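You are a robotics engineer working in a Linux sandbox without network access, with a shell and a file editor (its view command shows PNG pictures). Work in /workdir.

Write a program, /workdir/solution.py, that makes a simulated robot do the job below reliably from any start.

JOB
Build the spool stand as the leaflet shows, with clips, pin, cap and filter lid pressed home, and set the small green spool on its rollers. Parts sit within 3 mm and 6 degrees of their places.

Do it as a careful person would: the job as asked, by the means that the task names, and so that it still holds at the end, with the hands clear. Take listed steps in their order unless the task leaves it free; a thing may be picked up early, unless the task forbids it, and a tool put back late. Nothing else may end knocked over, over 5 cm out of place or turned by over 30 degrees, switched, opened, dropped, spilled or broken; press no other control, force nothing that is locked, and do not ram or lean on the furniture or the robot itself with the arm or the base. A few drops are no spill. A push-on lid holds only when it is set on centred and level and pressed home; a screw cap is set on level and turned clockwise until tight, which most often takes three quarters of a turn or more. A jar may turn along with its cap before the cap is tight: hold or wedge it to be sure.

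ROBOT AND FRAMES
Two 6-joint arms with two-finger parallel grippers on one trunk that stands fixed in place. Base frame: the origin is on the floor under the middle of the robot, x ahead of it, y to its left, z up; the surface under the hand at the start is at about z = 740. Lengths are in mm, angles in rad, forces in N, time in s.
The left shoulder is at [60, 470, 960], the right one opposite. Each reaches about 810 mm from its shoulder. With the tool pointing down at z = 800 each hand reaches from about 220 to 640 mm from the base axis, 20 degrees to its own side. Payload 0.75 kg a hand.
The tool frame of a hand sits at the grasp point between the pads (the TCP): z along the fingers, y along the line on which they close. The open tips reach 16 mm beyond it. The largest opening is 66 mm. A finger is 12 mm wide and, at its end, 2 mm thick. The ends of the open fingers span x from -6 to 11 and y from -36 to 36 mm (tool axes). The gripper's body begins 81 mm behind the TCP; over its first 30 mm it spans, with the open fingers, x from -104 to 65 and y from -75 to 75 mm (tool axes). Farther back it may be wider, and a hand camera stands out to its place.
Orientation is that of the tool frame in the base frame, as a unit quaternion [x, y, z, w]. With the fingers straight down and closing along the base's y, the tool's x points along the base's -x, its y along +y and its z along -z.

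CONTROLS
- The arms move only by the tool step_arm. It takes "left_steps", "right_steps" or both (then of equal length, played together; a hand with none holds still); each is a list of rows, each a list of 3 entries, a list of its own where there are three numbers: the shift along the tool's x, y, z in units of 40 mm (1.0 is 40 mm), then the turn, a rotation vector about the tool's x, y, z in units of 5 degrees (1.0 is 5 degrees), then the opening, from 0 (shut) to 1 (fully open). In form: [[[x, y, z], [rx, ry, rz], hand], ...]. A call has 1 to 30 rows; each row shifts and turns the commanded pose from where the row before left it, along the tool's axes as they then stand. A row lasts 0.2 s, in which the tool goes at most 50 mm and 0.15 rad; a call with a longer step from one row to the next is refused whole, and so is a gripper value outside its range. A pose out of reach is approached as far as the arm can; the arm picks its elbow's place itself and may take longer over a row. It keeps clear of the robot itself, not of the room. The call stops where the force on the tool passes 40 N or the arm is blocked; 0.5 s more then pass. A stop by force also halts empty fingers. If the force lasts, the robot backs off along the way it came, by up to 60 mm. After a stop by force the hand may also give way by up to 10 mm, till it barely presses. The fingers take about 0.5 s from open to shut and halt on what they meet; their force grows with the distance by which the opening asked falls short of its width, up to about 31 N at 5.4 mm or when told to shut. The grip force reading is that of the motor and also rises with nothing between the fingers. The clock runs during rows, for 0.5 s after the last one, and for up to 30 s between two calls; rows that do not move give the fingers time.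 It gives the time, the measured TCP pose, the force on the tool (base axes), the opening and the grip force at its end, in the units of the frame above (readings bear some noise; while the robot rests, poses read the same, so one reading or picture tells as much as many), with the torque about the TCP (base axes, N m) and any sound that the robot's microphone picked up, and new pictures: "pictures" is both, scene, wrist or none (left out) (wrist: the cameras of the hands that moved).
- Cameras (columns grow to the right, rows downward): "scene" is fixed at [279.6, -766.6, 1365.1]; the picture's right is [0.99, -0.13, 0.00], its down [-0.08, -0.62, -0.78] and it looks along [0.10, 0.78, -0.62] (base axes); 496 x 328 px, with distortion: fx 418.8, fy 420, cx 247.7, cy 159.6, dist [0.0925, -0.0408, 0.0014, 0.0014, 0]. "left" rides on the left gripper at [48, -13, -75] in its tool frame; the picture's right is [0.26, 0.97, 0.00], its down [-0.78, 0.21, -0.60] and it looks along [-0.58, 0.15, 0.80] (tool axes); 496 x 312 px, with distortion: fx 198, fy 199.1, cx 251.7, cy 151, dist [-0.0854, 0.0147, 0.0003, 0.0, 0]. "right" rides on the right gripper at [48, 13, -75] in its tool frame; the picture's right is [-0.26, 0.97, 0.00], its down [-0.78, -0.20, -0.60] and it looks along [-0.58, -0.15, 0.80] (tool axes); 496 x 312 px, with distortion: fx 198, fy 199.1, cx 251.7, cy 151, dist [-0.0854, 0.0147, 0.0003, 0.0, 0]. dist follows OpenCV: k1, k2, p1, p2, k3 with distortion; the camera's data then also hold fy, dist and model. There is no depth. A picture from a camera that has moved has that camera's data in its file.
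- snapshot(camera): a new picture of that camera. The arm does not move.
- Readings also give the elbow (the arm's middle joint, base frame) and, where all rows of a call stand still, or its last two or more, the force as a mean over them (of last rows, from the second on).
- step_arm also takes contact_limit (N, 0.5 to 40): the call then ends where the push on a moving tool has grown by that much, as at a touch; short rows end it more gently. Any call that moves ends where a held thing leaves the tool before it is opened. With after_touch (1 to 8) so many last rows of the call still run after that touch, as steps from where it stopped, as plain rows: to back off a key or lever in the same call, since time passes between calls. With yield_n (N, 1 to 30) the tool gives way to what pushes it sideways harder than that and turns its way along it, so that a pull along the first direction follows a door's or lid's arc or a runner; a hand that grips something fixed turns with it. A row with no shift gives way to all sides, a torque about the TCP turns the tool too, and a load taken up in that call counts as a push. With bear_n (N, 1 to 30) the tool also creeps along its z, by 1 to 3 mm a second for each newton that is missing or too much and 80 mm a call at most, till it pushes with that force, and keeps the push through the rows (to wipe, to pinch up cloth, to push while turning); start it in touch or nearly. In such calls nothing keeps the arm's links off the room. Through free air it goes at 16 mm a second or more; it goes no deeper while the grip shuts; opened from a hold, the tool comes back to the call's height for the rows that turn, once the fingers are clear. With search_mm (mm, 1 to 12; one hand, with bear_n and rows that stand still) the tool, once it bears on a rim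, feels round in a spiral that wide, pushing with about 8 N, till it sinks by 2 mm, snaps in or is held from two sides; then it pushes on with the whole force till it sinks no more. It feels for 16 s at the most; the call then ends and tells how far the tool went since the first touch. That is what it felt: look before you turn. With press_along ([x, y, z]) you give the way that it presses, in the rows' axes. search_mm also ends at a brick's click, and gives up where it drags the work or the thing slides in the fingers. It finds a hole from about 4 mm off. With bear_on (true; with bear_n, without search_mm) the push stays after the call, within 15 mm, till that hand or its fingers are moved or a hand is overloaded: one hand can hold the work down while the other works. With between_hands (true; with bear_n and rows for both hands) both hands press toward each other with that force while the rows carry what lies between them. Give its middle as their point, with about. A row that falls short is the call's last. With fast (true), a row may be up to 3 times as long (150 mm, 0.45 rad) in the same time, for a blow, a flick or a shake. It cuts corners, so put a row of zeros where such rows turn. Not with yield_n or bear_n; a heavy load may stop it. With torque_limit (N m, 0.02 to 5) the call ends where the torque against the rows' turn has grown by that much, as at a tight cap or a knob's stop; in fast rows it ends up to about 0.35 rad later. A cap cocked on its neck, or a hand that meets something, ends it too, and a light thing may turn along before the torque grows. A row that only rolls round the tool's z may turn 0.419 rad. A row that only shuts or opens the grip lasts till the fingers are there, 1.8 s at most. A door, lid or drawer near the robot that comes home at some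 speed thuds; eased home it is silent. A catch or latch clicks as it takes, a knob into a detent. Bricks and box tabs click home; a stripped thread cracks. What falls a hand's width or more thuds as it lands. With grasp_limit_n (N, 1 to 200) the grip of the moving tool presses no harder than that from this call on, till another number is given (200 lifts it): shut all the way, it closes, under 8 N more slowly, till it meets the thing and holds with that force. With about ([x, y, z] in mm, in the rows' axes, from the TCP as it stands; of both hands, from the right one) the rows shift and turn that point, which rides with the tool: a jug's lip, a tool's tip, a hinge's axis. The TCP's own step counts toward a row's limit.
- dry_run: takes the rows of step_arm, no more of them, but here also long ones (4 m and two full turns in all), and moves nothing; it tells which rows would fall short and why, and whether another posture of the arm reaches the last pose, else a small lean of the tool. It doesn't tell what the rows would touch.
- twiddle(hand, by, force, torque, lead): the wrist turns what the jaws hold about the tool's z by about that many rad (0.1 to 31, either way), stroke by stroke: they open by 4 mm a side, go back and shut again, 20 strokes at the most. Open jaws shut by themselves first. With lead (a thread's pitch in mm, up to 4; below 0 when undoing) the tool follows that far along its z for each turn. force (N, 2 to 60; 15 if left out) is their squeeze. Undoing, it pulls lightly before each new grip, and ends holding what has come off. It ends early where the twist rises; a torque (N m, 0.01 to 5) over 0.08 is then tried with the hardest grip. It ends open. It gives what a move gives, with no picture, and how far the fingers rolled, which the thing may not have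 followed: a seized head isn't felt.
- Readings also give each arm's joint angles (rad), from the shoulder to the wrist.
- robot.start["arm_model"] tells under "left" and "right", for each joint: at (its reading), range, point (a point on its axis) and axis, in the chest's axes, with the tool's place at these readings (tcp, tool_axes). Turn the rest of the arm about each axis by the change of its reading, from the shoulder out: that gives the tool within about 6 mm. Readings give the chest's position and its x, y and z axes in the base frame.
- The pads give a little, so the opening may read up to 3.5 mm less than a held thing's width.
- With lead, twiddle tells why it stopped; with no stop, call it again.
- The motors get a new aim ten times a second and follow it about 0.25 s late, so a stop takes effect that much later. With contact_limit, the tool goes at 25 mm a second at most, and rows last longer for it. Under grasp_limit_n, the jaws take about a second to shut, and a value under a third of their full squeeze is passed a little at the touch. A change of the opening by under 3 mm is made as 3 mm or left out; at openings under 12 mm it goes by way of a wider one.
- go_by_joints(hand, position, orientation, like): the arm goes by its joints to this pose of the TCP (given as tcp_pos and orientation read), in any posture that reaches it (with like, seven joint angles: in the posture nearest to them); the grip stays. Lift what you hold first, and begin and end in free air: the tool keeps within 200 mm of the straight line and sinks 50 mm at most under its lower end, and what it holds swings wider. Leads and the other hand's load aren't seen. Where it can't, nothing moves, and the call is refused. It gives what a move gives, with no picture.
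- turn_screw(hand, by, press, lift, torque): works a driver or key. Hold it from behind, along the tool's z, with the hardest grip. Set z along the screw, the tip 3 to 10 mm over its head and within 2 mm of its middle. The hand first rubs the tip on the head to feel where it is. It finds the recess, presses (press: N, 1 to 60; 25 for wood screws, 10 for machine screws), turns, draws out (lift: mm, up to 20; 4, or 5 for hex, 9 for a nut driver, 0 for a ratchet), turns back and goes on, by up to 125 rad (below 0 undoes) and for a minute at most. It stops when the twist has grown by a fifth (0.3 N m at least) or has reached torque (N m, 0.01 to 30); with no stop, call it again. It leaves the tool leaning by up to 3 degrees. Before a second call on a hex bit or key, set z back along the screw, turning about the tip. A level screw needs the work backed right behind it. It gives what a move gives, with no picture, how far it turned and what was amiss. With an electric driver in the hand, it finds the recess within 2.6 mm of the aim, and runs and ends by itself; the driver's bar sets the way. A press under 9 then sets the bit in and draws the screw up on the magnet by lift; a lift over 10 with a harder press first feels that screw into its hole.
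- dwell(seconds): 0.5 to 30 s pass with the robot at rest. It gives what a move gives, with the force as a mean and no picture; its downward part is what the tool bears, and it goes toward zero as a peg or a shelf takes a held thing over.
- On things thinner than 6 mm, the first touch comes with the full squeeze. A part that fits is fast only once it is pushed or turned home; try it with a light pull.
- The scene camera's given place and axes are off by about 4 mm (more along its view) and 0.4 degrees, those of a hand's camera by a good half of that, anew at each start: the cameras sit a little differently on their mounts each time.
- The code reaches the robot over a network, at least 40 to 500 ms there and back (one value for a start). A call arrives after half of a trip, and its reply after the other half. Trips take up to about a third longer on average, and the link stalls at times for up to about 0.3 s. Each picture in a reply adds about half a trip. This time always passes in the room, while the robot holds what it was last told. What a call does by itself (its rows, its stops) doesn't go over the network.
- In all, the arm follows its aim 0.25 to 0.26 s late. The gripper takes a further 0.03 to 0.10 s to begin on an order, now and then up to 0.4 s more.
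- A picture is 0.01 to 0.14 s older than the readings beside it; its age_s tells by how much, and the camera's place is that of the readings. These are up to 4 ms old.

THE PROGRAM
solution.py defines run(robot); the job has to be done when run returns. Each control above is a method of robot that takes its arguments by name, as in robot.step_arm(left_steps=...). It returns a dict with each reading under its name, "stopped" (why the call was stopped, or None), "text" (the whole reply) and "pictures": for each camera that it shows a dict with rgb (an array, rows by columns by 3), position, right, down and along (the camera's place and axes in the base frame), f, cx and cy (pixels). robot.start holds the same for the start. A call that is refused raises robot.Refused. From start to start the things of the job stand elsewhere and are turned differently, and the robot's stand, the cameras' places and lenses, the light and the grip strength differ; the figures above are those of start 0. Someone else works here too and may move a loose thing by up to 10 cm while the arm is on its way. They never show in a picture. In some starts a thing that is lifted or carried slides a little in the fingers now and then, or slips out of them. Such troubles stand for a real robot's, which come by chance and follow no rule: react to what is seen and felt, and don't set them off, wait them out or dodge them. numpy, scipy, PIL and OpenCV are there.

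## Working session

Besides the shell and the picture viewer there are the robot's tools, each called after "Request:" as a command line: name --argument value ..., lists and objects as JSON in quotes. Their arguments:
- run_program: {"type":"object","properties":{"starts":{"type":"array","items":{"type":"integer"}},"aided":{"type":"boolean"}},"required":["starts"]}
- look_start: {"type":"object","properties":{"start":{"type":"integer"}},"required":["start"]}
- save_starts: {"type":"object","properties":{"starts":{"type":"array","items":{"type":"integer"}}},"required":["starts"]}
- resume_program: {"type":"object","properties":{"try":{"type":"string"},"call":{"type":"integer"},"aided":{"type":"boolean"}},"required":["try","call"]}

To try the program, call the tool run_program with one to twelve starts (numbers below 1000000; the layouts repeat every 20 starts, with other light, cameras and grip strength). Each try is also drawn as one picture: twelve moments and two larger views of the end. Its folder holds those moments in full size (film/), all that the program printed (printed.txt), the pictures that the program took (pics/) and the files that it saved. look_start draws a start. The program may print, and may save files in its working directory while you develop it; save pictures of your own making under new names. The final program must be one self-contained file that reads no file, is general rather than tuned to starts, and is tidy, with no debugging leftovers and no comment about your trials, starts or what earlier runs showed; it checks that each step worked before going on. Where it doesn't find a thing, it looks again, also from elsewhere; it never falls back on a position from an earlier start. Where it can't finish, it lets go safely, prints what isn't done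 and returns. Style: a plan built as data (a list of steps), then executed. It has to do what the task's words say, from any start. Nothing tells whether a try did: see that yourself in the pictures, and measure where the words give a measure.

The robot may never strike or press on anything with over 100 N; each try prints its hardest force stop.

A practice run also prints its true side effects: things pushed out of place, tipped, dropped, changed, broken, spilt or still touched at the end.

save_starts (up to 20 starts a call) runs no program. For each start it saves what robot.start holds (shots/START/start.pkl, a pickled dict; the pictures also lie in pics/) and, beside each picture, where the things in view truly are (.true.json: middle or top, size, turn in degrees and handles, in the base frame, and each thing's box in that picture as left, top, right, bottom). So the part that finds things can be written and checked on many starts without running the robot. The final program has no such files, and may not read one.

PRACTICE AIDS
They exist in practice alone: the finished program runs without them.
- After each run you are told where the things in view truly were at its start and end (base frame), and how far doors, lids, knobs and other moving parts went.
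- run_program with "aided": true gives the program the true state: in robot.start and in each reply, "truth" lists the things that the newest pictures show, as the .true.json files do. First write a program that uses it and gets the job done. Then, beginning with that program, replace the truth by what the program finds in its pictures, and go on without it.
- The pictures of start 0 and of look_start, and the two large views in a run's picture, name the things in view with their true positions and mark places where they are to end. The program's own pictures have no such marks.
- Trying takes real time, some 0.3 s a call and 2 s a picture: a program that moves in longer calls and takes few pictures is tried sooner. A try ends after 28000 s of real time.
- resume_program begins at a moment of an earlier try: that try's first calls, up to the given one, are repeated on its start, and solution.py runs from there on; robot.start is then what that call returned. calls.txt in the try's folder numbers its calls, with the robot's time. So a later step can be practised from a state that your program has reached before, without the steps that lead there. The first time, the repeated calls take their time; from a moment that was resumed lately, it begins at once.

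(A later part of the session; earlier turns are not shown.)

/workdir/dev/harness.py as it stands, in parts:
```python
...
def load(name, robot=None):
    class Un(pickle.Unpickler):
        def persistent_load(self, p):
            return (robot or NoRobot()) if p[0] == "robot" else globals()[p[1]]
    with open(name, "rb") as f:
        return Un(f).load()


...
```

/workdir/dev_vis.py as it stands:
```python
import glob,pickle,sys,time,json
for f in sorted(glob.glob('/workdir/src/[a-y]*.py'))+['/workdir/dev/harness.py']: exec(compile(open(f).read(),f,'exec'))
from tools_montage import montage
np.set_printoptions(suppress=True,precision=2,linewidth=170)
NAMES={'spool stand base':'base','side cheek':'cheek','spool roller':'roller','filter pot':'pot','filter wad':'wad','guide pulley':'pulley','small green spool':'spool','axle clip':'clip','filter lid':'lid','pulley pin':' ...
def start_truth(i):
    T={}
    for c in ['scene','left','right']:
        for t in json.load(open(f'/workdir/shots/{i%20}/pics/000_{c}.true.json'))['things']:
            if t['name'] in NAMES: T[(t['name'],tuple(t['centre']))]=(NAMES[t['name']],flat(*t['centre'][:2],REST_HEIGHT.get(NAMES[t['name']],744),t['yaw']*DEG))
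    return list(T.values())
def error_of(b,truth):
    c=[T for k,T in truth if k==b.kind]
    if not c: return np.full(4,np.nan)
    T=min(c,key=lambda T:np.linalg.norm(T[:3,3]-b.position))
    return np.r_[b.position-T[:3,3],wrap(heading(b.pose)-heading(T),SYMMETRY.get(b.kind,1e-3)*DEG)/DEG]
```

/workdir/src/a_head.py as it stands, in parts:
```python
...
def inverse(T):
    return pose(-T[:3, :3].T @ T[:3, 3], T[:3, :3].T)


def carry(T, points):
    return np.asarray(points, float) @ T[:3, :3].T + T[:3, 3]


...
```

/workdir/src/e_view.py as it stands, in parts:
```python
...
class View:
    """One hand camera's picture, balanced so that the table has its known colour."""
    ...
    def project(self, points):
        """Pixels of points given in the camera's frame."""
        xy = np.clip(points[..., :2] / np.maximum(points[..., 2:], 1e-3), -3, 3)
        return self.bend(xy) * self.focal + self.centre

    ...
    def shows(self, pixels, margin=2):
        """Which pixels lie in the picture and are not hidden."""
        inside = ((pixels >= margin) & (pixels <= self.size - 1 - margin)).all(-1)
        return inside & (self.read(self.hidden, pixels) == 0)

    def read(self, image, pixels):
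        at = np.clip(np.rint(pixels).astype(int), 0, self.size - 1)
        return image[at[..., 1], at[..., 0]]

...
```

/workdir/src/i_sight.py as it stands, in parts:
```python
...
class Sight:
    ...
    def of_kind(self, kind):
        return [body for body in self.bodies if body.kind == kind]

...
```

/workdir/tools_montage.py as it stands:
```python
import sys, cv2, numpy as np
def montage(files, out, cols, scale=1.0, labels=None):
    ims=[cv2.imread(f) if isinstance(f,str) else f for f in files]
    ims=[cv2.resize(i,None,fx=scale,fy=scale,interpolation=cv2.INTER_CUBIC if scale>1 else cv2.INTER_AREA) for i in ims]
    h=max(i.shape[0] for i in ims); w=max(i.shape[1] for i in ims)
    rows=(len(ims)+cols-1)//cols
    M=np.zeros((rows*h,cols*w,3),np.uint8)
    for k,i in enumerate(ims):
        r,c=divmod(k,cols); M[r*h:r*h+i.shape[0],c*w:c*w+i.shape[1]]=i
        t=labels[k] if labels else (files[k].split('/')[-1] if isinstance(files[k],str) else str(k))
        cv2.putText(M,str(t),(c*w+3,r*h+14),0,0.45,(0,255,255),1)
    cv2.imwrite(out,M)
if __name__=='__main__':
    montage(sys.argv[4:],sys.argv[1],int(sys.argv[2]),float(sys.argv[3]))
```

Request:
resume_program --try "019_start2" --call 174

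```text
start 2: the program ran to its end; ended at 631 s after 118 calls; force stops 1, the hardest at 45 N; side effects: none; picture: runs/020_start2/film.png
truly, at the start (base frame, mm): spool stand base middle [427.0, 53.0, 750.0], turned 108.0 degrees; side cheek middle [290.0, 416.0, 770.0], turned -85.0 degrees; spool roller middle [317.0, 329.0, 758.0], turned -85.0 degrees; side cheek middle [350.0, 421.0, 770.0], turned -85.0 degrees; spool roller middle [322.0, 274.0, 758.0], turned -85.0 degrees; filter pot middle [350.0, -186.0, 761.0], turned -94.0 degrees; filter wad middle [345.0, -256.0, 759.0], turned -94.0 degrees; guide pulley middle [420.0, -261.0, 751.0], turned -94.0 degrees; small green spool middle [439.0, 375.0, 814.0], turned -85.0 degrees; axle clip middle [275.0, -177.0, 756.0], turned -94.0 degrees; axle clip middle [272.0, -231.0, 756.0], turned -94.0 degrees; axle clip middle [268.0, -286.0, 756.0], turned -94.0 degrees; axle clip middle [265.0, -341.0, 756.0], turned -94.0 degrees; filter lid middle [341.0, -331.0, 752.0], turned -94.0 degrees; pulley pin middle [425.0, -191.0, 764.0], turned -94.0 degrees; pin cap middle [415.0, -336.0, 751.0], turned -94.0 degrees
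truly, at the end (base frame, mm): spool stand base middle [364.0, -18.0, 750.0], turned -24.0 degrees; side cheek middle [307.0, -29.0, 772.0], turned -24.0 degrees; spool roller middle [354.0, -14.0, 787.0], turned -24.0 degrees; side cheek middle [334.0, 34.0, 779.0], turned 156.0 degrees; spool roller middle [285.0, 18.0, 781.0], turned 157.0 degrees; filter pot middle [411.0, -38.0, 763.0], turned -76.0 degrees; guide pulley middle [456.0, -59.0, 767.0], turned -100.0 degrees; small green spool middle [439.0, 374.0, 814.0], turned -83.0 degrees; axle clip middle [272.0, -14.0, 798.0], turned 156.0 degrees; axle clip middle [296.0, 51.0, 800.0], turned 156.0 degrees; axle clip middle [330.0, -125.0, 747.0], turned -163.0 degrees; axle clip middle [485.0, 175.0, 747.0], turned -58.0 degrees; filter lid middle [411.0, -38.0, 782.0], turned -71.0 degrees; pin cap middle [456.0, -59.0, 783.0], turned -77.0 degrees; spool stand fittings tray middle [349.0, -268.0, 748.0], turned -93.0 degrees; spool stand leaflet middle [676.0, 64.0, 873.0], turned -82.0 degrees
8 -9.2] in hand [ 6.3 -0.5 37.9]
  left 1/0.95 0/0.95 [0.5 1.7 -2.9 | 0.6 0.4 -0.3] F [-0.7 -1.2 -5.1] in hand [101.    1.7 -16.9]
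== pulley call 244 price 46.1 lean 0/0
  seen True 0.95
  seen True 0.72 [-1.0 -0.0 -0.9 | -0.1 0.3 3.6]
  settled [-0.2 0.5 0.4 | -0.1 0.2 0.1]
  shut 30.9 True 0.96 [0.2 -0.3 1.7 | -0.2 0.1 -4.8]
  high 1/1.00 1/0.88 [-1.0 -2.1 59.5 | 0.2 -0.9 -0.5] F [2.4 2.5 3.5] in hand [ 5.5  0.  15.9]
  low 1/1.00 1/0.86 [0.2 0.2 31.8 | 0.2 0.0 -0.1] F [-15.1 -14.2   1.3] in hand [ 5.5  0.  15.8]
  try [0.0 -1.4 20.4 | 0.1 0.1 0.1] [2.5 2.4 3.2] stops so far: 1, the hardest at 45 N
  in 1/1.00 1/0.88 [0.2 0.4 1.0 | 0.1 -0.2 -0.2] F [-14.1 -16.1   7. ] in hand [ 5.5  0.  15.7]
  left 1/1.00 1/0.97 [-0.0 0.4 1.2 | 0.2 -0.6 -0.2] F [-3.2 -1.9 -5.2] in hand [100.5   0.4   1.2]
== cap call 260 price 24.1 lean 0/0
  seen True 0.91
  seen True 0.94 [2.9 -0.6 -1.7 | 0.3 -0.4 -3.9]
  settled [0.4 0.6 0.1 | 0.1 -0.1 0.3]
  shut 14.1 True 0.88 [-0.3 0.2 0.4 | -0.1 -0.7 2.2]
  high 1/0.98 1/0.81 [-1.0 0.1 42.9 | 0.4 -0.5 -0.1] F [-14.2 -15.1  -0.4] in hand [ 5.3 -0.2 19.4]
  low 1/0.96 1/0.83 [0.5 0.9 15.7 | 0.3 -0.5 -0.3] F [0.6 3.4 2.5] in hand [ 5.2 -0.2 19.5]
  try [0.2 -0.5 2.1 | -0.3 0.1 -0.1] [-8.6 -7.4  2.2] stops so far: 1, the hardest at 45 N
  in 1/0.97 1/0.80 [1.3 1.5 -0.2 | 0.6 -0.3 -0.0] F [7.  6.7 8.3] in hand [ 5.1 -0.2 19.5]
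  press 6 [1.3 0.9 -1.0 | 0.5 -0.0 -0.1] [0.1 1.2 7.2] heard: snap / stops so far: 1, the hardest at 45 N
  pressed 1/0.97 1/0.72 [1.2 0.9 -1.3 | 0.5 -0.0 -0.1] F [-0.5  1.1 -1.2] in hand [ 5.1 -0.2 19.6]
  left 1/0.97 1/0.90 [1.0 0.8 -2.0 | 0.5 0.3 -0.1] F [-1.5 -1.6 -5. ] in hand [101.5   0.8  14. ]
== spool call 277 price 2.8 lean 0/0
  seen True 0.59
  seen True 0.63 [0.6 2.0 -0.8 | 0.2 -0.2 -0.6]
  settled [-0.2 0.5 0.1 | 0.1 0.1 0.1]
  shut 44.5 False 0.33 [-0.5 0.1 -0.0 | 0.0 0.1 0.1]
  high 1/1.00 0/1.00 [-3.0 7.6 37.5 | 1.7 0.3 -0.1] F [ 1.4 -2.5  3.6] in hand [ 5.6 -0.6 60.3]
  low 1/1.00 0/1.00 [2.3 2.5 12.0 | 0.3 -0.1 0.3] F [ 1.1 -2.4  3. ] in hand [ 5.6 -0.6 60.3]
  try [-0.7 -1.8 -0.6 | -0.3 -0.2 -0.1] [ 2.9 -4.   2.5] stops so far: 1, the hardest at 45 N
  in 0/1.00 0/1.00 [1.3 -1.3 -5.5 | -0.1 -0.1 -0.1] F [-5.6  8.   0.3] in hand [ 5.6 -0.6 60.3]
  left 1/1.00 0/1.00 [1.2 -1.2 -5.5 | -0.1 -0.1 -0.1] F [-6.8 13.6 -4.5] in hand [-46.3  -1.2  86.7]
done
done
done
done
done
done
done
done
done
done
done
done
done
done
done
done
done
done
done
done
done
done
done
done
done
done
done
done
done
done
```

```bash
cd /workdir && grep -v '^done' runs/020_start2/printed.txt | cut -c1-170 | head -70; ls runs/020_start2 | grep -v pkl | tr '\n' ' '
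```

```text
== pot call 174 price 18.2 lean 0/0
  seen True 0.94
  seen True 0.94 [-0.7 -0.9 2.3 | -0.1 -0.2 2.9]
  settled [1.6 0.1 0.2 | 0.4 -0.4 -0.1]
  shut 28.1 True 0.89 [0.7 0.5 0.1 | 0.2 -0.6 -0.1]
  high 1/0.95 1/0.67 [-3.7 2.5 45.8 | -0.3 0.5 -0.3] F [1.7 1.9 3.5] in hand [ 4.   0.  35.6]
  low 1/0.96 1/0.82 [-1.1 -1.6 19.8 | -0.5 -0.4 -0.0] F [1.7 3.2 3.1] in hand [ 4.4 -0.3 35.5]
  try [-0.1 -1.2 6.1 | -0.0 -0.0 0.4] [3.2 4.7 0.8] stops so far: 1, the hardest at 45 N
  in 1/0.95 1/0.84 [0.2 0.7 -0.2 | 0.5 0.0 0.4] F [-5.5 -7.   6.5] in hand [ 4.3 -0.2 35.4]
  left 1/0.98 1/0.92 [0.2 0.7 1.2 | 1.5 -0.3 0.4] F [-1.2 -1.1 -5.3] in hand [ 51.7   0.7 -12.8]
== wad call 189 price 51.3 lean 0/0
  seen True 0.90
  seen True 0.81 [-1.2 -0.8 0.6 | 0.2 -0.5 -0.7]
  settled [-0.6 -0.2 0.7 | -0.1 -0.0 0.1]
  shut 17.8 True 0.76 [-0.9 -0.0 1.0 | 0.4 -0.5 5.8]
  high 1/0.95 1/0.72 [3.9 -3.6 44.6 | 0.8 0.2 -0.7] F [2.  2.6 3.4] in hand [ 4.7 -0.5 37. ]
  low 1/0.95 1/0.70 [-1.3 1.1 23.8 | -0.1 0.2 0.1] F [-11.6 -16.2   0.7] in hand [ 4.5 -0.4 37.3]
  try [0.1 2.9 12.8 | 0.1 -0.0 -0.2] [0.4 0.5 3.2] stops so far: 1, the hardest at 45 N
  in 1/0.94 1/0.74 [-0.3 3.5 0.5 | 0.0 0.0 0.3] F [-0.6  1.2  2.4] in hand [ 4.4 -0.4 37.5]
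  left 1/0.97 1/0.86 [0.1 2.5 -11.0 | 4.0 2.6 0.2] F [-0.7 -0.7 -5.4] in hand [51.6  2.5 -9. ]
== lid call 202 price 10.7 lean 0/0
  seen True 0.84
  seen True 0.92 [1.2 -0.4 1.2 | -0.1 0.0 -0.4]
  settled [0.3 0.6 -0.1 | 0.1 0.1 -0.3]
  shut 34.9 True 0.84 [0.6 0.2 -0.0 | 0.3 -0.3 -0.6]
  high 1/0.94 1/0.83 [3.5 0.3 37.1 | -0.2 -0.2 -0.7] F [2.7 2.7 2.2] in hand [ 4.6 -0.1 20.4]
  low 1/0.97 1/0.81 [-0.5 -0.7 11.8 | 0.2 -0.0 0.2] F [1.8 1.6 3. ] in hand [ 4.7 -0.1 20.5]
  try [0.2 0.5 5.3 | 0.2 -0.0 0.1] [ -9.6 -12.2  10. ] stops so far: 1, the hardest at 45 N
  try [-0.5 -0.5 0.5 | -0.1 0.2 -0.0] [1.2 0.1 5.7] stops so far: 1, the hardest at 45 N
  in 1/0.96 1/0.81 [-0.2 0.9 -0.1 | 0.3 -0.1 -0.1] F [2.9 2.8 8.7] in hand [ 4.7 -0.1 20.5]
  press 6 [0.1 1.5 -0.2 | 0.5 -0.2 0.2] [ 0.4  0.7 10.5] stops so far: 1, the hardest at 45 N
  press 12 [0.0 0.7 -1.2 | 0.4 -0.0 -0.1] [-2.2 -2.9 15.8] heard: snap / stops so far: 1, the hardest at 45 N
  pressed 1/0.96 1/0.83 [-0.1 0.7 -1.1 | 0.9 -0.1 -0.3] F [7.1 8.1 1.7] in hand [ 4.6 -0.1 20.5]
  left 1/0.98 1/0.90 [-0.3 0.8 -0.7 | 1.0 -0.6 -0.3] F [ 1.  -0.1 -5. ] in hand [51.2  0.8 13.3]
== pin call 222 price 5.2 lean 0/0
  seen False 0.90
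  seen False 0.90 [0.4 1.8 1.5 | 0.0 0.4 -0.0]
  settled [-0.1 -0.7 0.5 | -0.1 -0.1 -0.1]
  shut 6.5 False 0.90 [-0.5 -0.8 0.4 | -0.2 0.0 -0.2]
  high 1/0.93 0/0.93 [-3.4 -0.7 46.9 | -0.2 0.3 0.1] F [0.5 0.  2.9] in hand [ 6.3 -0.5 37.9]
  low 1/0.94 0/0.94 [-1.6 1.2 16.7 | -0.1 0.0 0.4] F [2.4 5.3 2.8] in hand [ 6.3 -0.5 37.9]
  try [-0.1 2.2 12.7 | 0.3 0.1 0.1] [2.6 4.7 6.3] stops so far: 1, the hardest at 45 N
  try [1.0 1.6 12.3 | 0.2 -0.2 0.1] [5.2 5.9 9.6] stops so far: 1, the hardest at 45 N
  search [1.1 3.5 5.7 | 1.2 -0.5 -0.0] [-1.1 -0.5 10. ] the right tool went since the first touch: [0.6, 1.1, -6.6] / stops so far: 1, the hardest at 45 N / stopped in ro
  in 1/0.97 0/0.97 [1.2 3.9 5.7 | 1.2 -0.3 0.1] F [-13.2 -13.5  -1.6] in hand [ 6.3 -0.5 37.9]
  press 6 [1.2 3.7 5.6 | 1.2 -0.3 -0.0] [4.8 5.8 5.6] stops so far: 1, the hardest at 45 N
  press 12 [1.3 3.7 5.6 | 1.1 -0.1 -0.0] [-10.3 -11.5   8.5] stops so far: 1, the hardest at 45 N
  press 18 [1.4 3.4 5.4 | 0.9 0.1 -0.2] [ -8.5 -12.   14.1] stops so far: 1, the hardest at 45 N
  press 24 [1.4 3.1 5.3 | 1.0 0.1 -0.4] [-1.5 -3.9 21.4] stops so far: 1, the hardest at 45 N
  press 30 [1.0 1.2 -2.7 | 0.3 0.4 -0.4] [-1.5 -3.1 18.9] heard: snap / stops so far: 1, the hardest at 45 N
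  pressed 1/0.97 0/0.97 [0.5 1.7 -3.0 | 0.6 0.4 -0.3] F [ 2.7  4.8 -9.2] in hand [ 6.3 -0.5 37.9]
  left 1/0.95 0/0.95 [0.5 1.7 -2.9 | 0.6 0.4 -0.3] F [-0.7 -1.2 -5.1] in hand [101.    1.7 -16.9]
== pulley call 244 price 46.1 lean 0/0
  seen True 0.95
  seen True 0.72 [-1.0 -0.0 -0.9 | -0.1 0.3 3.6]
  settled [-0.2 0.5 0.4 | -0.1 0.2 0.1]
  shut 30.9 True 0.96 [0.2 -0.3 1.7 | -0.2 0.1 -4.8]
  high 1/1.00 1/0.88 [-1.0 -2.1 59.5 | 0.2 -0.9 -0.5] F [2.4 2.5 3.5] in hand [ 5.5  0.  15.9]
  low 1/1.00 1/0.86 [0.2 0.2 31.8 | 0.2 0.0 -0.1] F [-15.1 -14.2   1.3] in hand [ 5.5  0.  15.8]
  try [0.0 -1.4 20.4 | 0.1 0.1 0.1] [2.5 2.4 3.2] stops so far: 1, the hardest at 45 N
  in 1/1.00 1/0.88 [0.2 0.4 1.0 | 0.1 -0.2 -0.2] F [-14.1 -16.1   7. ] in hand [ 5.5  0.  15.7]
  left 1/1.00 1/0.97 [-0.0 0.4 1.2 | 0.2 -0.6 -0.2] F [-3.2 -1.9 -5.2] in hand [100.5   0.4   1.2]
== cap call 260 price 24.1 lean 0/0
  seen True 0.91
  seen True 0.94 [2.9 -0.6 -1.7 | 0.3 -0.4 -3.9]
  settled [0.4 0.6 0.1 | 0.1 -0.1 0.3]
  shut 14.1 True 0.88 [-0.3 0.2 0.4 | -0.1 -0.7 2.2]
  high 1/0.98 1/0.81 [-1.0 0.1 42.9 | 0.4 -0.5 -0.1] F [-14.2 -15.1  -0.4] in hand [ 5.3 -0.2 19.4]
  low 1/0.96 1/0.83 [0.5 0.9 15.7 | 0.3 -0.5 -0.3] F [0.6 3.4 2.5] in hand [ 5.2 -0.2 19.5]
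  try [0.2 -0.5 2.1 | -0.3 0.1 -0.1] [-8.6 -7.4  2.2] stops so far: 1, the hardest at 45 N
calls.txt film film.png pics printed.txt solution.py v0175_hover.jpg v0176_around.jpg v0181_shut.jpg v0183_pot_high.jpg v0184_pot_low.jpg v0186_pot_in.jpg v0189_pot_left.jpg v0190_hover.jpg v0191_around.jpg v0194_shut.jpg v0196_wad_high.jpg v0197_wad_low.jpg v0199_wad_in.jpg v0202_wad_left.jpg v0203_hover.jpg v0204_around.jpg v0208_shut.jpg v0210_lid_high.jpg v0211_lid_low.jpg v0216_lid_in.jpg v0219_lid_pressed.jpg v0222_lid_left.jpg v0223_hover.jpg v0224_around.jpg v0226_shut.jpg v0228_pin_high.jpg v0229_pin_low.jpg v0235_pin_in.jpg v0241_pin_pressed.jpg v0244_pin_left.jpg v0247_hover.jpg v0248_around.jpg v0252_shut.jpg v0254_pulley_high.jpg v0255_pulley_low.jpg v0257_pulley_in.jpg v0260_pulley_left.jpg v0261_hover.jpg v0262_around.jpg v0266_shut.jpg v0268_cap_high.jpg v0269_cap_low.jpg v0271_cap_in.jpg v0273_cap_pressed.jpg v0276_cap_left.jpg v0278_hover.jpg v0279_around.jpg v0282_shut.jpg v0286_spool_high.jpg v0287_spool_low.jpg v0289_spool_in.jpg v0292_spool_left.jpg 
```

View /workdir/runs/020_start2/film.png

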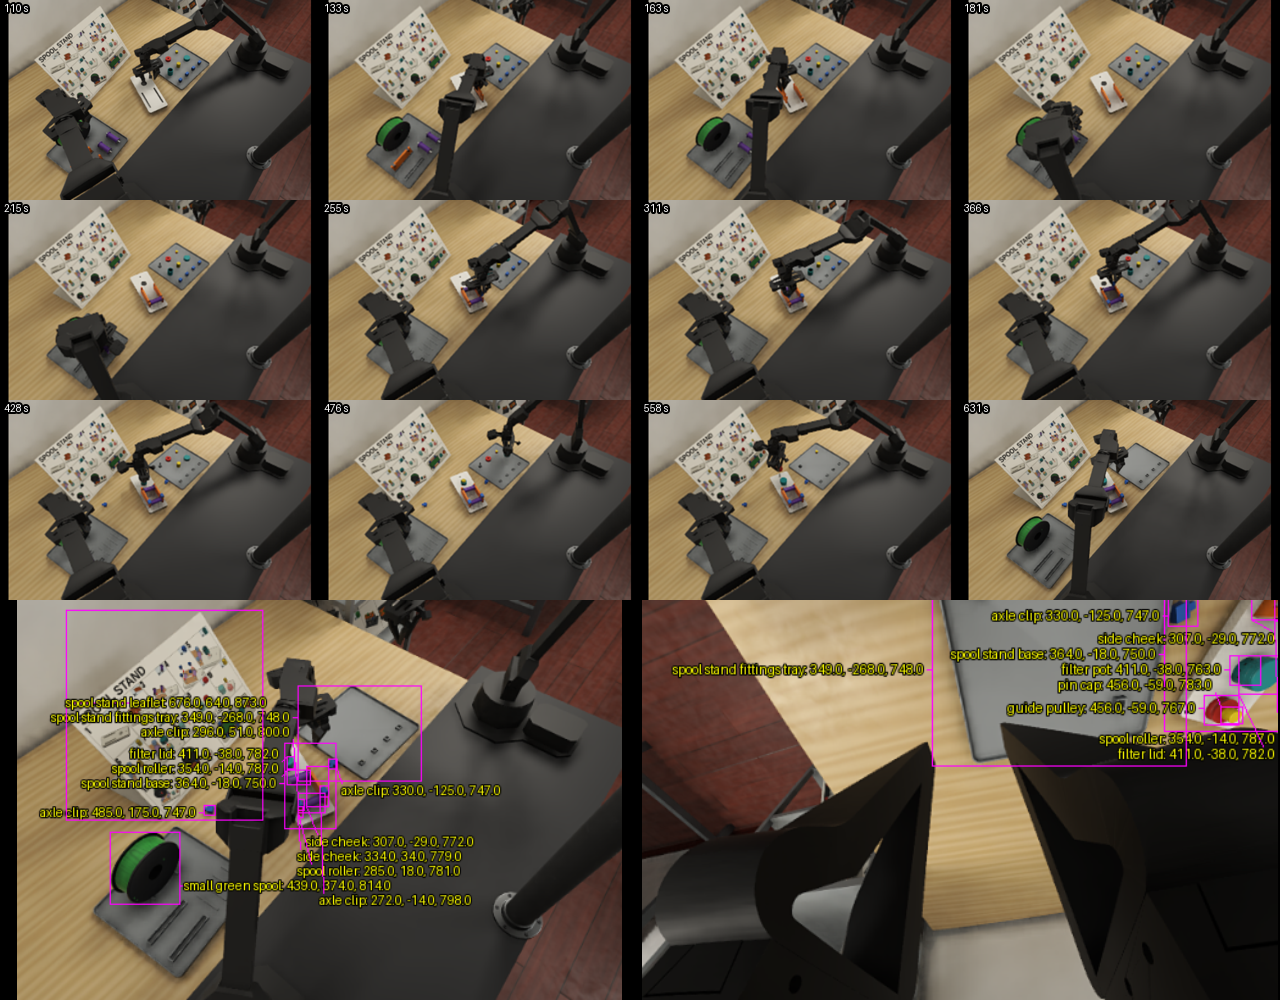

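```bash
cd /workdir && python3 - <<'E'
exec(open('dev_vis.py').read())
import json
for t in json.load(open('shots/2/pics/000_scene.true.json'))['things']: print(t['name'],t.get('size'),t['centre'])
d='runs/020_start2/'
ims=[cv2.resize(cv2.imread(d+n),None,fx=0.66,fy=0.66,interpolation=cv2.INTER_AREA) for n in ('v0278_hover.jpg','v0282_shut.jpg','v0223_hover.jpg','v0226_shut.jpg','v0229_pin_low.jpg','v0235_pin_in.jpg')]
cv2.imwrite('tmp/m.png',np.vstack([np.hstack(ims[i:i+2]) for i in (0,2,4)]))
E
```

```text
spool stand base [245.0, 100.0, 20.0] [427.0, 53.0, 750.0]
side cheek [99.0, 8.0, 52.0] [290.0, 416.0, 770.0]
spool roller [28.0, 28.0, 80.0] [317.0, 329.0, 758.0]
side cheek [99.0, 8.0, 52.0] [350.0, 421.0, 770.0]
spool roller [28.0, 28.0, 80.0] [322.0, 274.0, 758.0]
filter pot [30.0, 30.0, 34.0] [350.0, -186.0, 761.0]
filter wad [22.0, 22.0, 30.0] [345.0, -256.0, 759.0]
guide pulley [32.0, 32.0, 14.0] [420.0, -261.0, 751.0]
small green spool [140.0, 45.0, 140.0] [439.0, 375.0, 814.0]
axle clip [18.0, 14.0, 24.0] [275.0, -177.0, 756.0]
axle clip [18.0, 14.0, 24.0] [272.0, -231.0, 756.0]
axle clip [18.0, 14.0, 24.0] [268.0, -286.0, 756.0]
axle clip [18.0, 14.0, 24.0] [265.0, -341.0, 756.0]
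filter lid [36.0, 36.0, 16.0] [341.0, -331.0, 752.0]
pulley pin [8.0, 8.0, 40.0] [425.0, -191.0, 764.0]
pin cap [16.0, 16.0, 15.0] [415.0, -336.0, 751.0]
```

View /workdir/tmp/m.png

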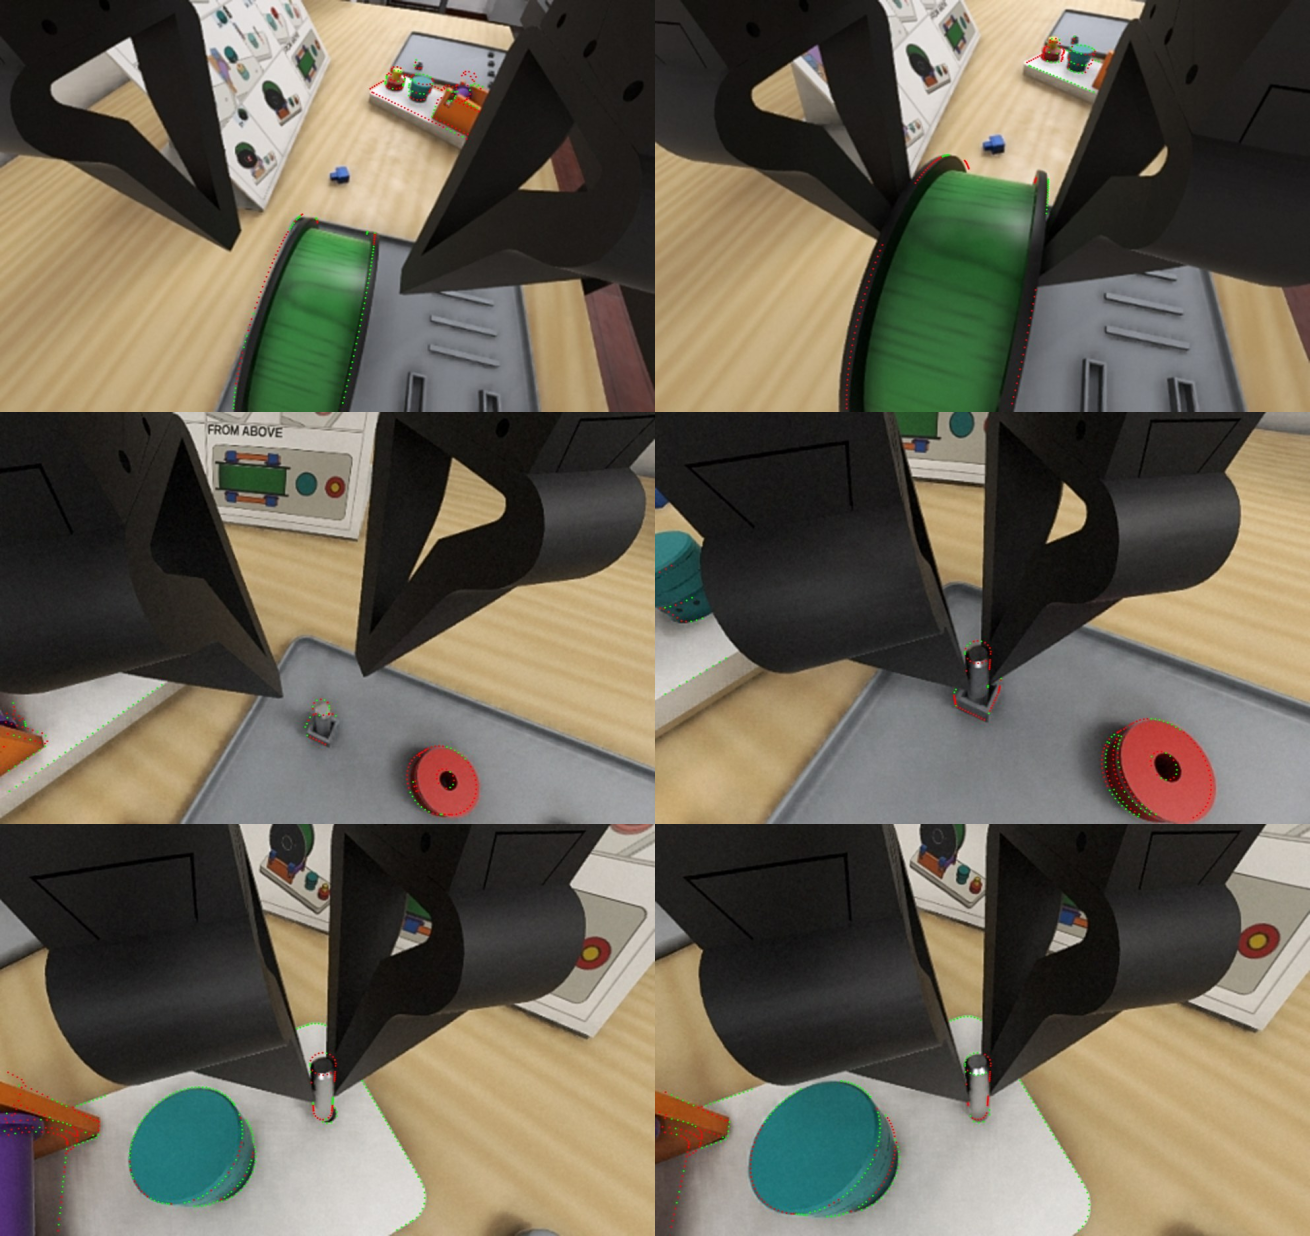

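```bash
cd /workdir && python3 - <<'E'
exec(open('dev_vis.py').read())
L=pickle.load(open('runs/020_start2/log.pkl','rb'))
for l in L:
    if l['call']>=278: print(l['call'],l['side'],l['t'],l['pose'][:3,3],l['force'],l['ok'],l['notes'][:200])
E
grep -n "" runs/020_start2/calls.txt | sed -n '278,292p' | cut -c1-200; ls runs/020_start2/pics | tail -12
```

```text
278 left 606.7 [452.29 364.12 921.38] [0.7 0.  3.3] True stops so far: 1, the hardest at 45 N
279 left 608.7 [451.06 365.16 874.52] [1.2 0.9 3.2] True stops so far: 1, the hardest at 45 N
280 left 610.1 [451.9  364.07 874.72] [ 3.7 -1.7 -0.8] True stops so far: 1, the hardest at 45 N
281 left 611.1 [452.85 365.94 874.57] [ 0.6 -0.6  0.7] True stops so far: 1, the hardest at 45 N
282 left 612.5 [453.13 366.35 874.65] [-0.72 -0.65  0.12] True stops so far: 1, the hardest at 45 N
283 left 615.0 [451.41 366.31 906.54] [-1.2 -0.2  1.2] False stops so far: 1, the hardest at 45 N / stopped in row 3 (left hand): the held thing left the tool; the commanded pose is now the measured one
284 left 616.7 [ 447.9   371.19 1043.49] [-1.1 -0.4 -5.3] True stops so far: 1, the hardest at 45 N
286 left 621.0 [337.76   3.91 949.79] [ 1.4 -2.5  3.6] True stops so far: 1, the hardest at 45 N
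287 left 623.0 [340.52  -1.53 924.37] [ 1.1 -2.4  3. ] True stops so far: 1, the hardest at 45 N
288 left 625.0 [336.14  -3.66 911.84] [ 2.9 -4.   2.5] True stops so far: 1, the hardest at 45 N
289 left 626.0 [338.19  -4.23 906.87] [-5.6  8.   0.3] True stops so far: 1, the hardest at 45 N
290 left 627.5 [338.21  -4.13 907.21] [-7.4 14.  -2.5] True stops so far: 1, the hardest at 45 N
291 left 629.1 [339.12  -4.9  907.22] [-0.98  2.32 -0.11] True stops so far: 1, the hardest at 45 N
292 left 630.5 [339.16  -6.02 946.53] [-6.8 13.6 -4.5] True stops so far: 1, the hardest at 45 N
278:278 606.7 s step_arm
279:279 608.7 s step_arm
280:280 610.1 s step_arm
281:281 611.1 s step_arm
282:282 612.5 s step_arm
283:283 615.0 s step_arm
284:284 616.7 s step_arm
285:285 617.5 s go_by_joints
286:286 621.0 s step_arm
287:287 623.0 s step_arm
288:288 625.0 s step_arm
289:289 626.0 s step_arm
290:290 627.5 s step_arm
291:291 629.1 s step_arm
292:292 630.5 s step_arm
327_left.json
327_left.png
330_left.json
330_left.png
334_left.json
334_left.png
336_left.json
336_left.png
338_left.json
338_left.png
341_left.json
341_left.png
```

```bash
cd /workdir && python3 - <<'E'
exec(open('dev_vis.py').read())
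ims=[]
for s in range(20):
    for c in ('left','right','scene'):
        for t in json.load(open(f'shots/{s}/pics/000_{c}.true.json'))['things']:
            if t['name']=='small green spool':
                b=t['box'] if 'box' in t else None
                if b and b[0]>3 and b[1]>3 and b[2]<490 and b[3]<308 and b[2]-b[0]>45:
                    im=cv2.imread(f'shots/{s}/pics/000_{c}.png')
                    x,y=(b[0]+b[2])/2,(b[1]+b[3])/2;r=max(b[2]-b[0],b[3]-b[1])*0.65
                    M=np.array([[160/r,0,160-160/r*x],[0,160/r,160-160/r*y]])
                    ims.append((r,(255*(cv2.warpAffine(im,M,(320,320),flags=cv2.INTER_CUBIC)/255.)**0.6).astype(np.uint8)))
ims.sort(key=lambda a:-a[0]);print(len(ims),[round(a[0]) for a in ims[:8]])
ims=[a[1] for a in ims[:8]]
cv2.imwrite('tmp/m.png',np.vstack([np.hstack(ims[:4]),np.hstack(ims[4:8])]))
E
```

```text
22 [54, 52, 51, 51, 50, 50, 50, 50]
```

View /workdir/tmp/m.png

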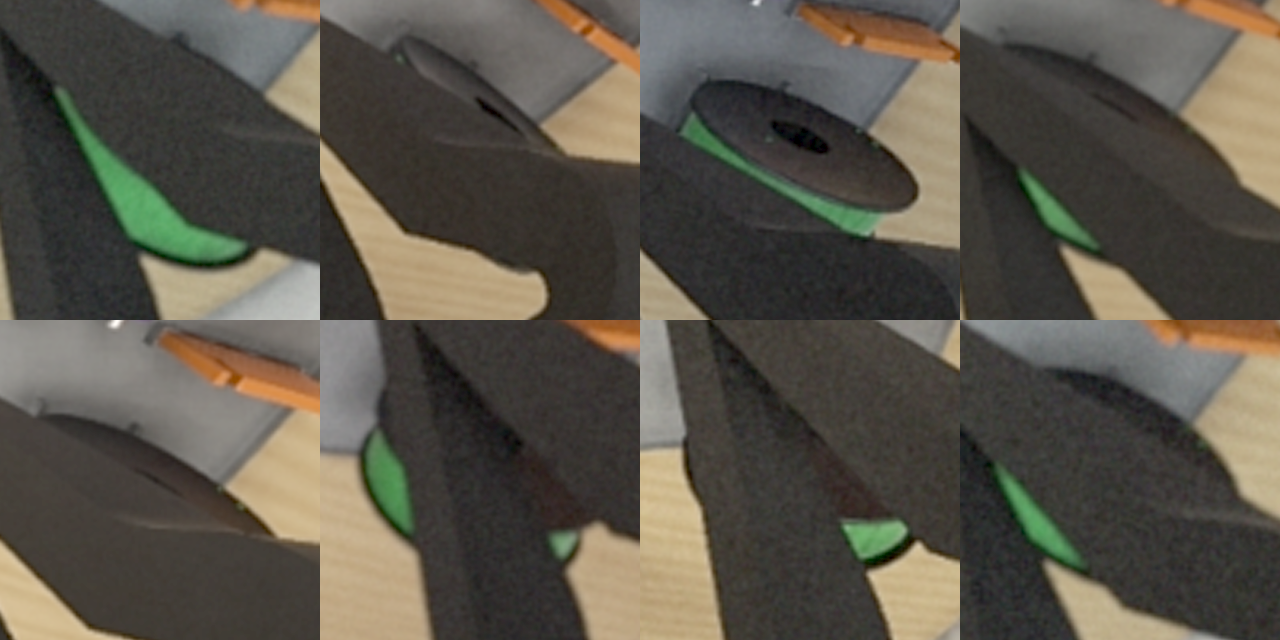

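```bash
cd /workdir && python3 - <<'E'
exec(open('dev_vis.py').read())
d='runs/020_start2/'
ims=[]
for n in ('v0224_around','v0226_shut','v0228_pin_high','v0229_pin_low','v0244_pin_left'):
    shop=load(d+n+'.pkl');h=shop.hands['right'];S=shop.sight
    b=S.of_kind('pin')[0]
    c=h.view.project(carry(inverse(h.camera.pose)@b.pose,[0,0,20]))
    im=(np.clip(h.view.light,0,1)**(1/2.4)*255).astype(np.uint8)[...,::-1]
    M=np.array([[-3.6,0,130+3.6*c[0]],[0,-3.6,180+3.6*c[1]]])
    ims.append(cv2.warpAffine(im,M,(260,360),flags=cv2.INTER_CUBIC))
top=np.hstack(ims);ims=[]
import os
for f in sorted(glob.glob('runs/014_start2/pics/*_right.png'))[:7]:
    j=json.load(open(f[:-4]+'.json'));im=cv2.imread(f)
    j['rgb']=im[...,::-1];v=View(j)
    p=carry(inverse(v.reported),[425,-191,760]);c=v.project(p)
    if v.shows(c[None])[0] and len(ims)<5:
        k=3.6*np.linalg.norm(p)/150;print(f,np.linalg.norm(p))
        ims.append(cv2.warpAffine(im,np.array([[-k,0,130+k*c[0]],[0,-k,180+k*c[1]]]),(260,360),flags=cv2.INTER_CUBIC))
while len(ims)<5: ims.append(ims[0]*0)
cv2.imwrite('tmp/m.png',np.vstack([top,np.hstack(ims)]))
E
```

```text
runs/014_start2/pics/000_right.png 327.28084270241044
runs/014_start2/pics/002_right.png 351.34020549888675
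runs/014_start2/pics/004_right.png 351.53676905837324
runs/014_start2/pics/007_right.png 306.6802569452425
runs/014_start2/pics/008_right.png 316.8388075978068
```

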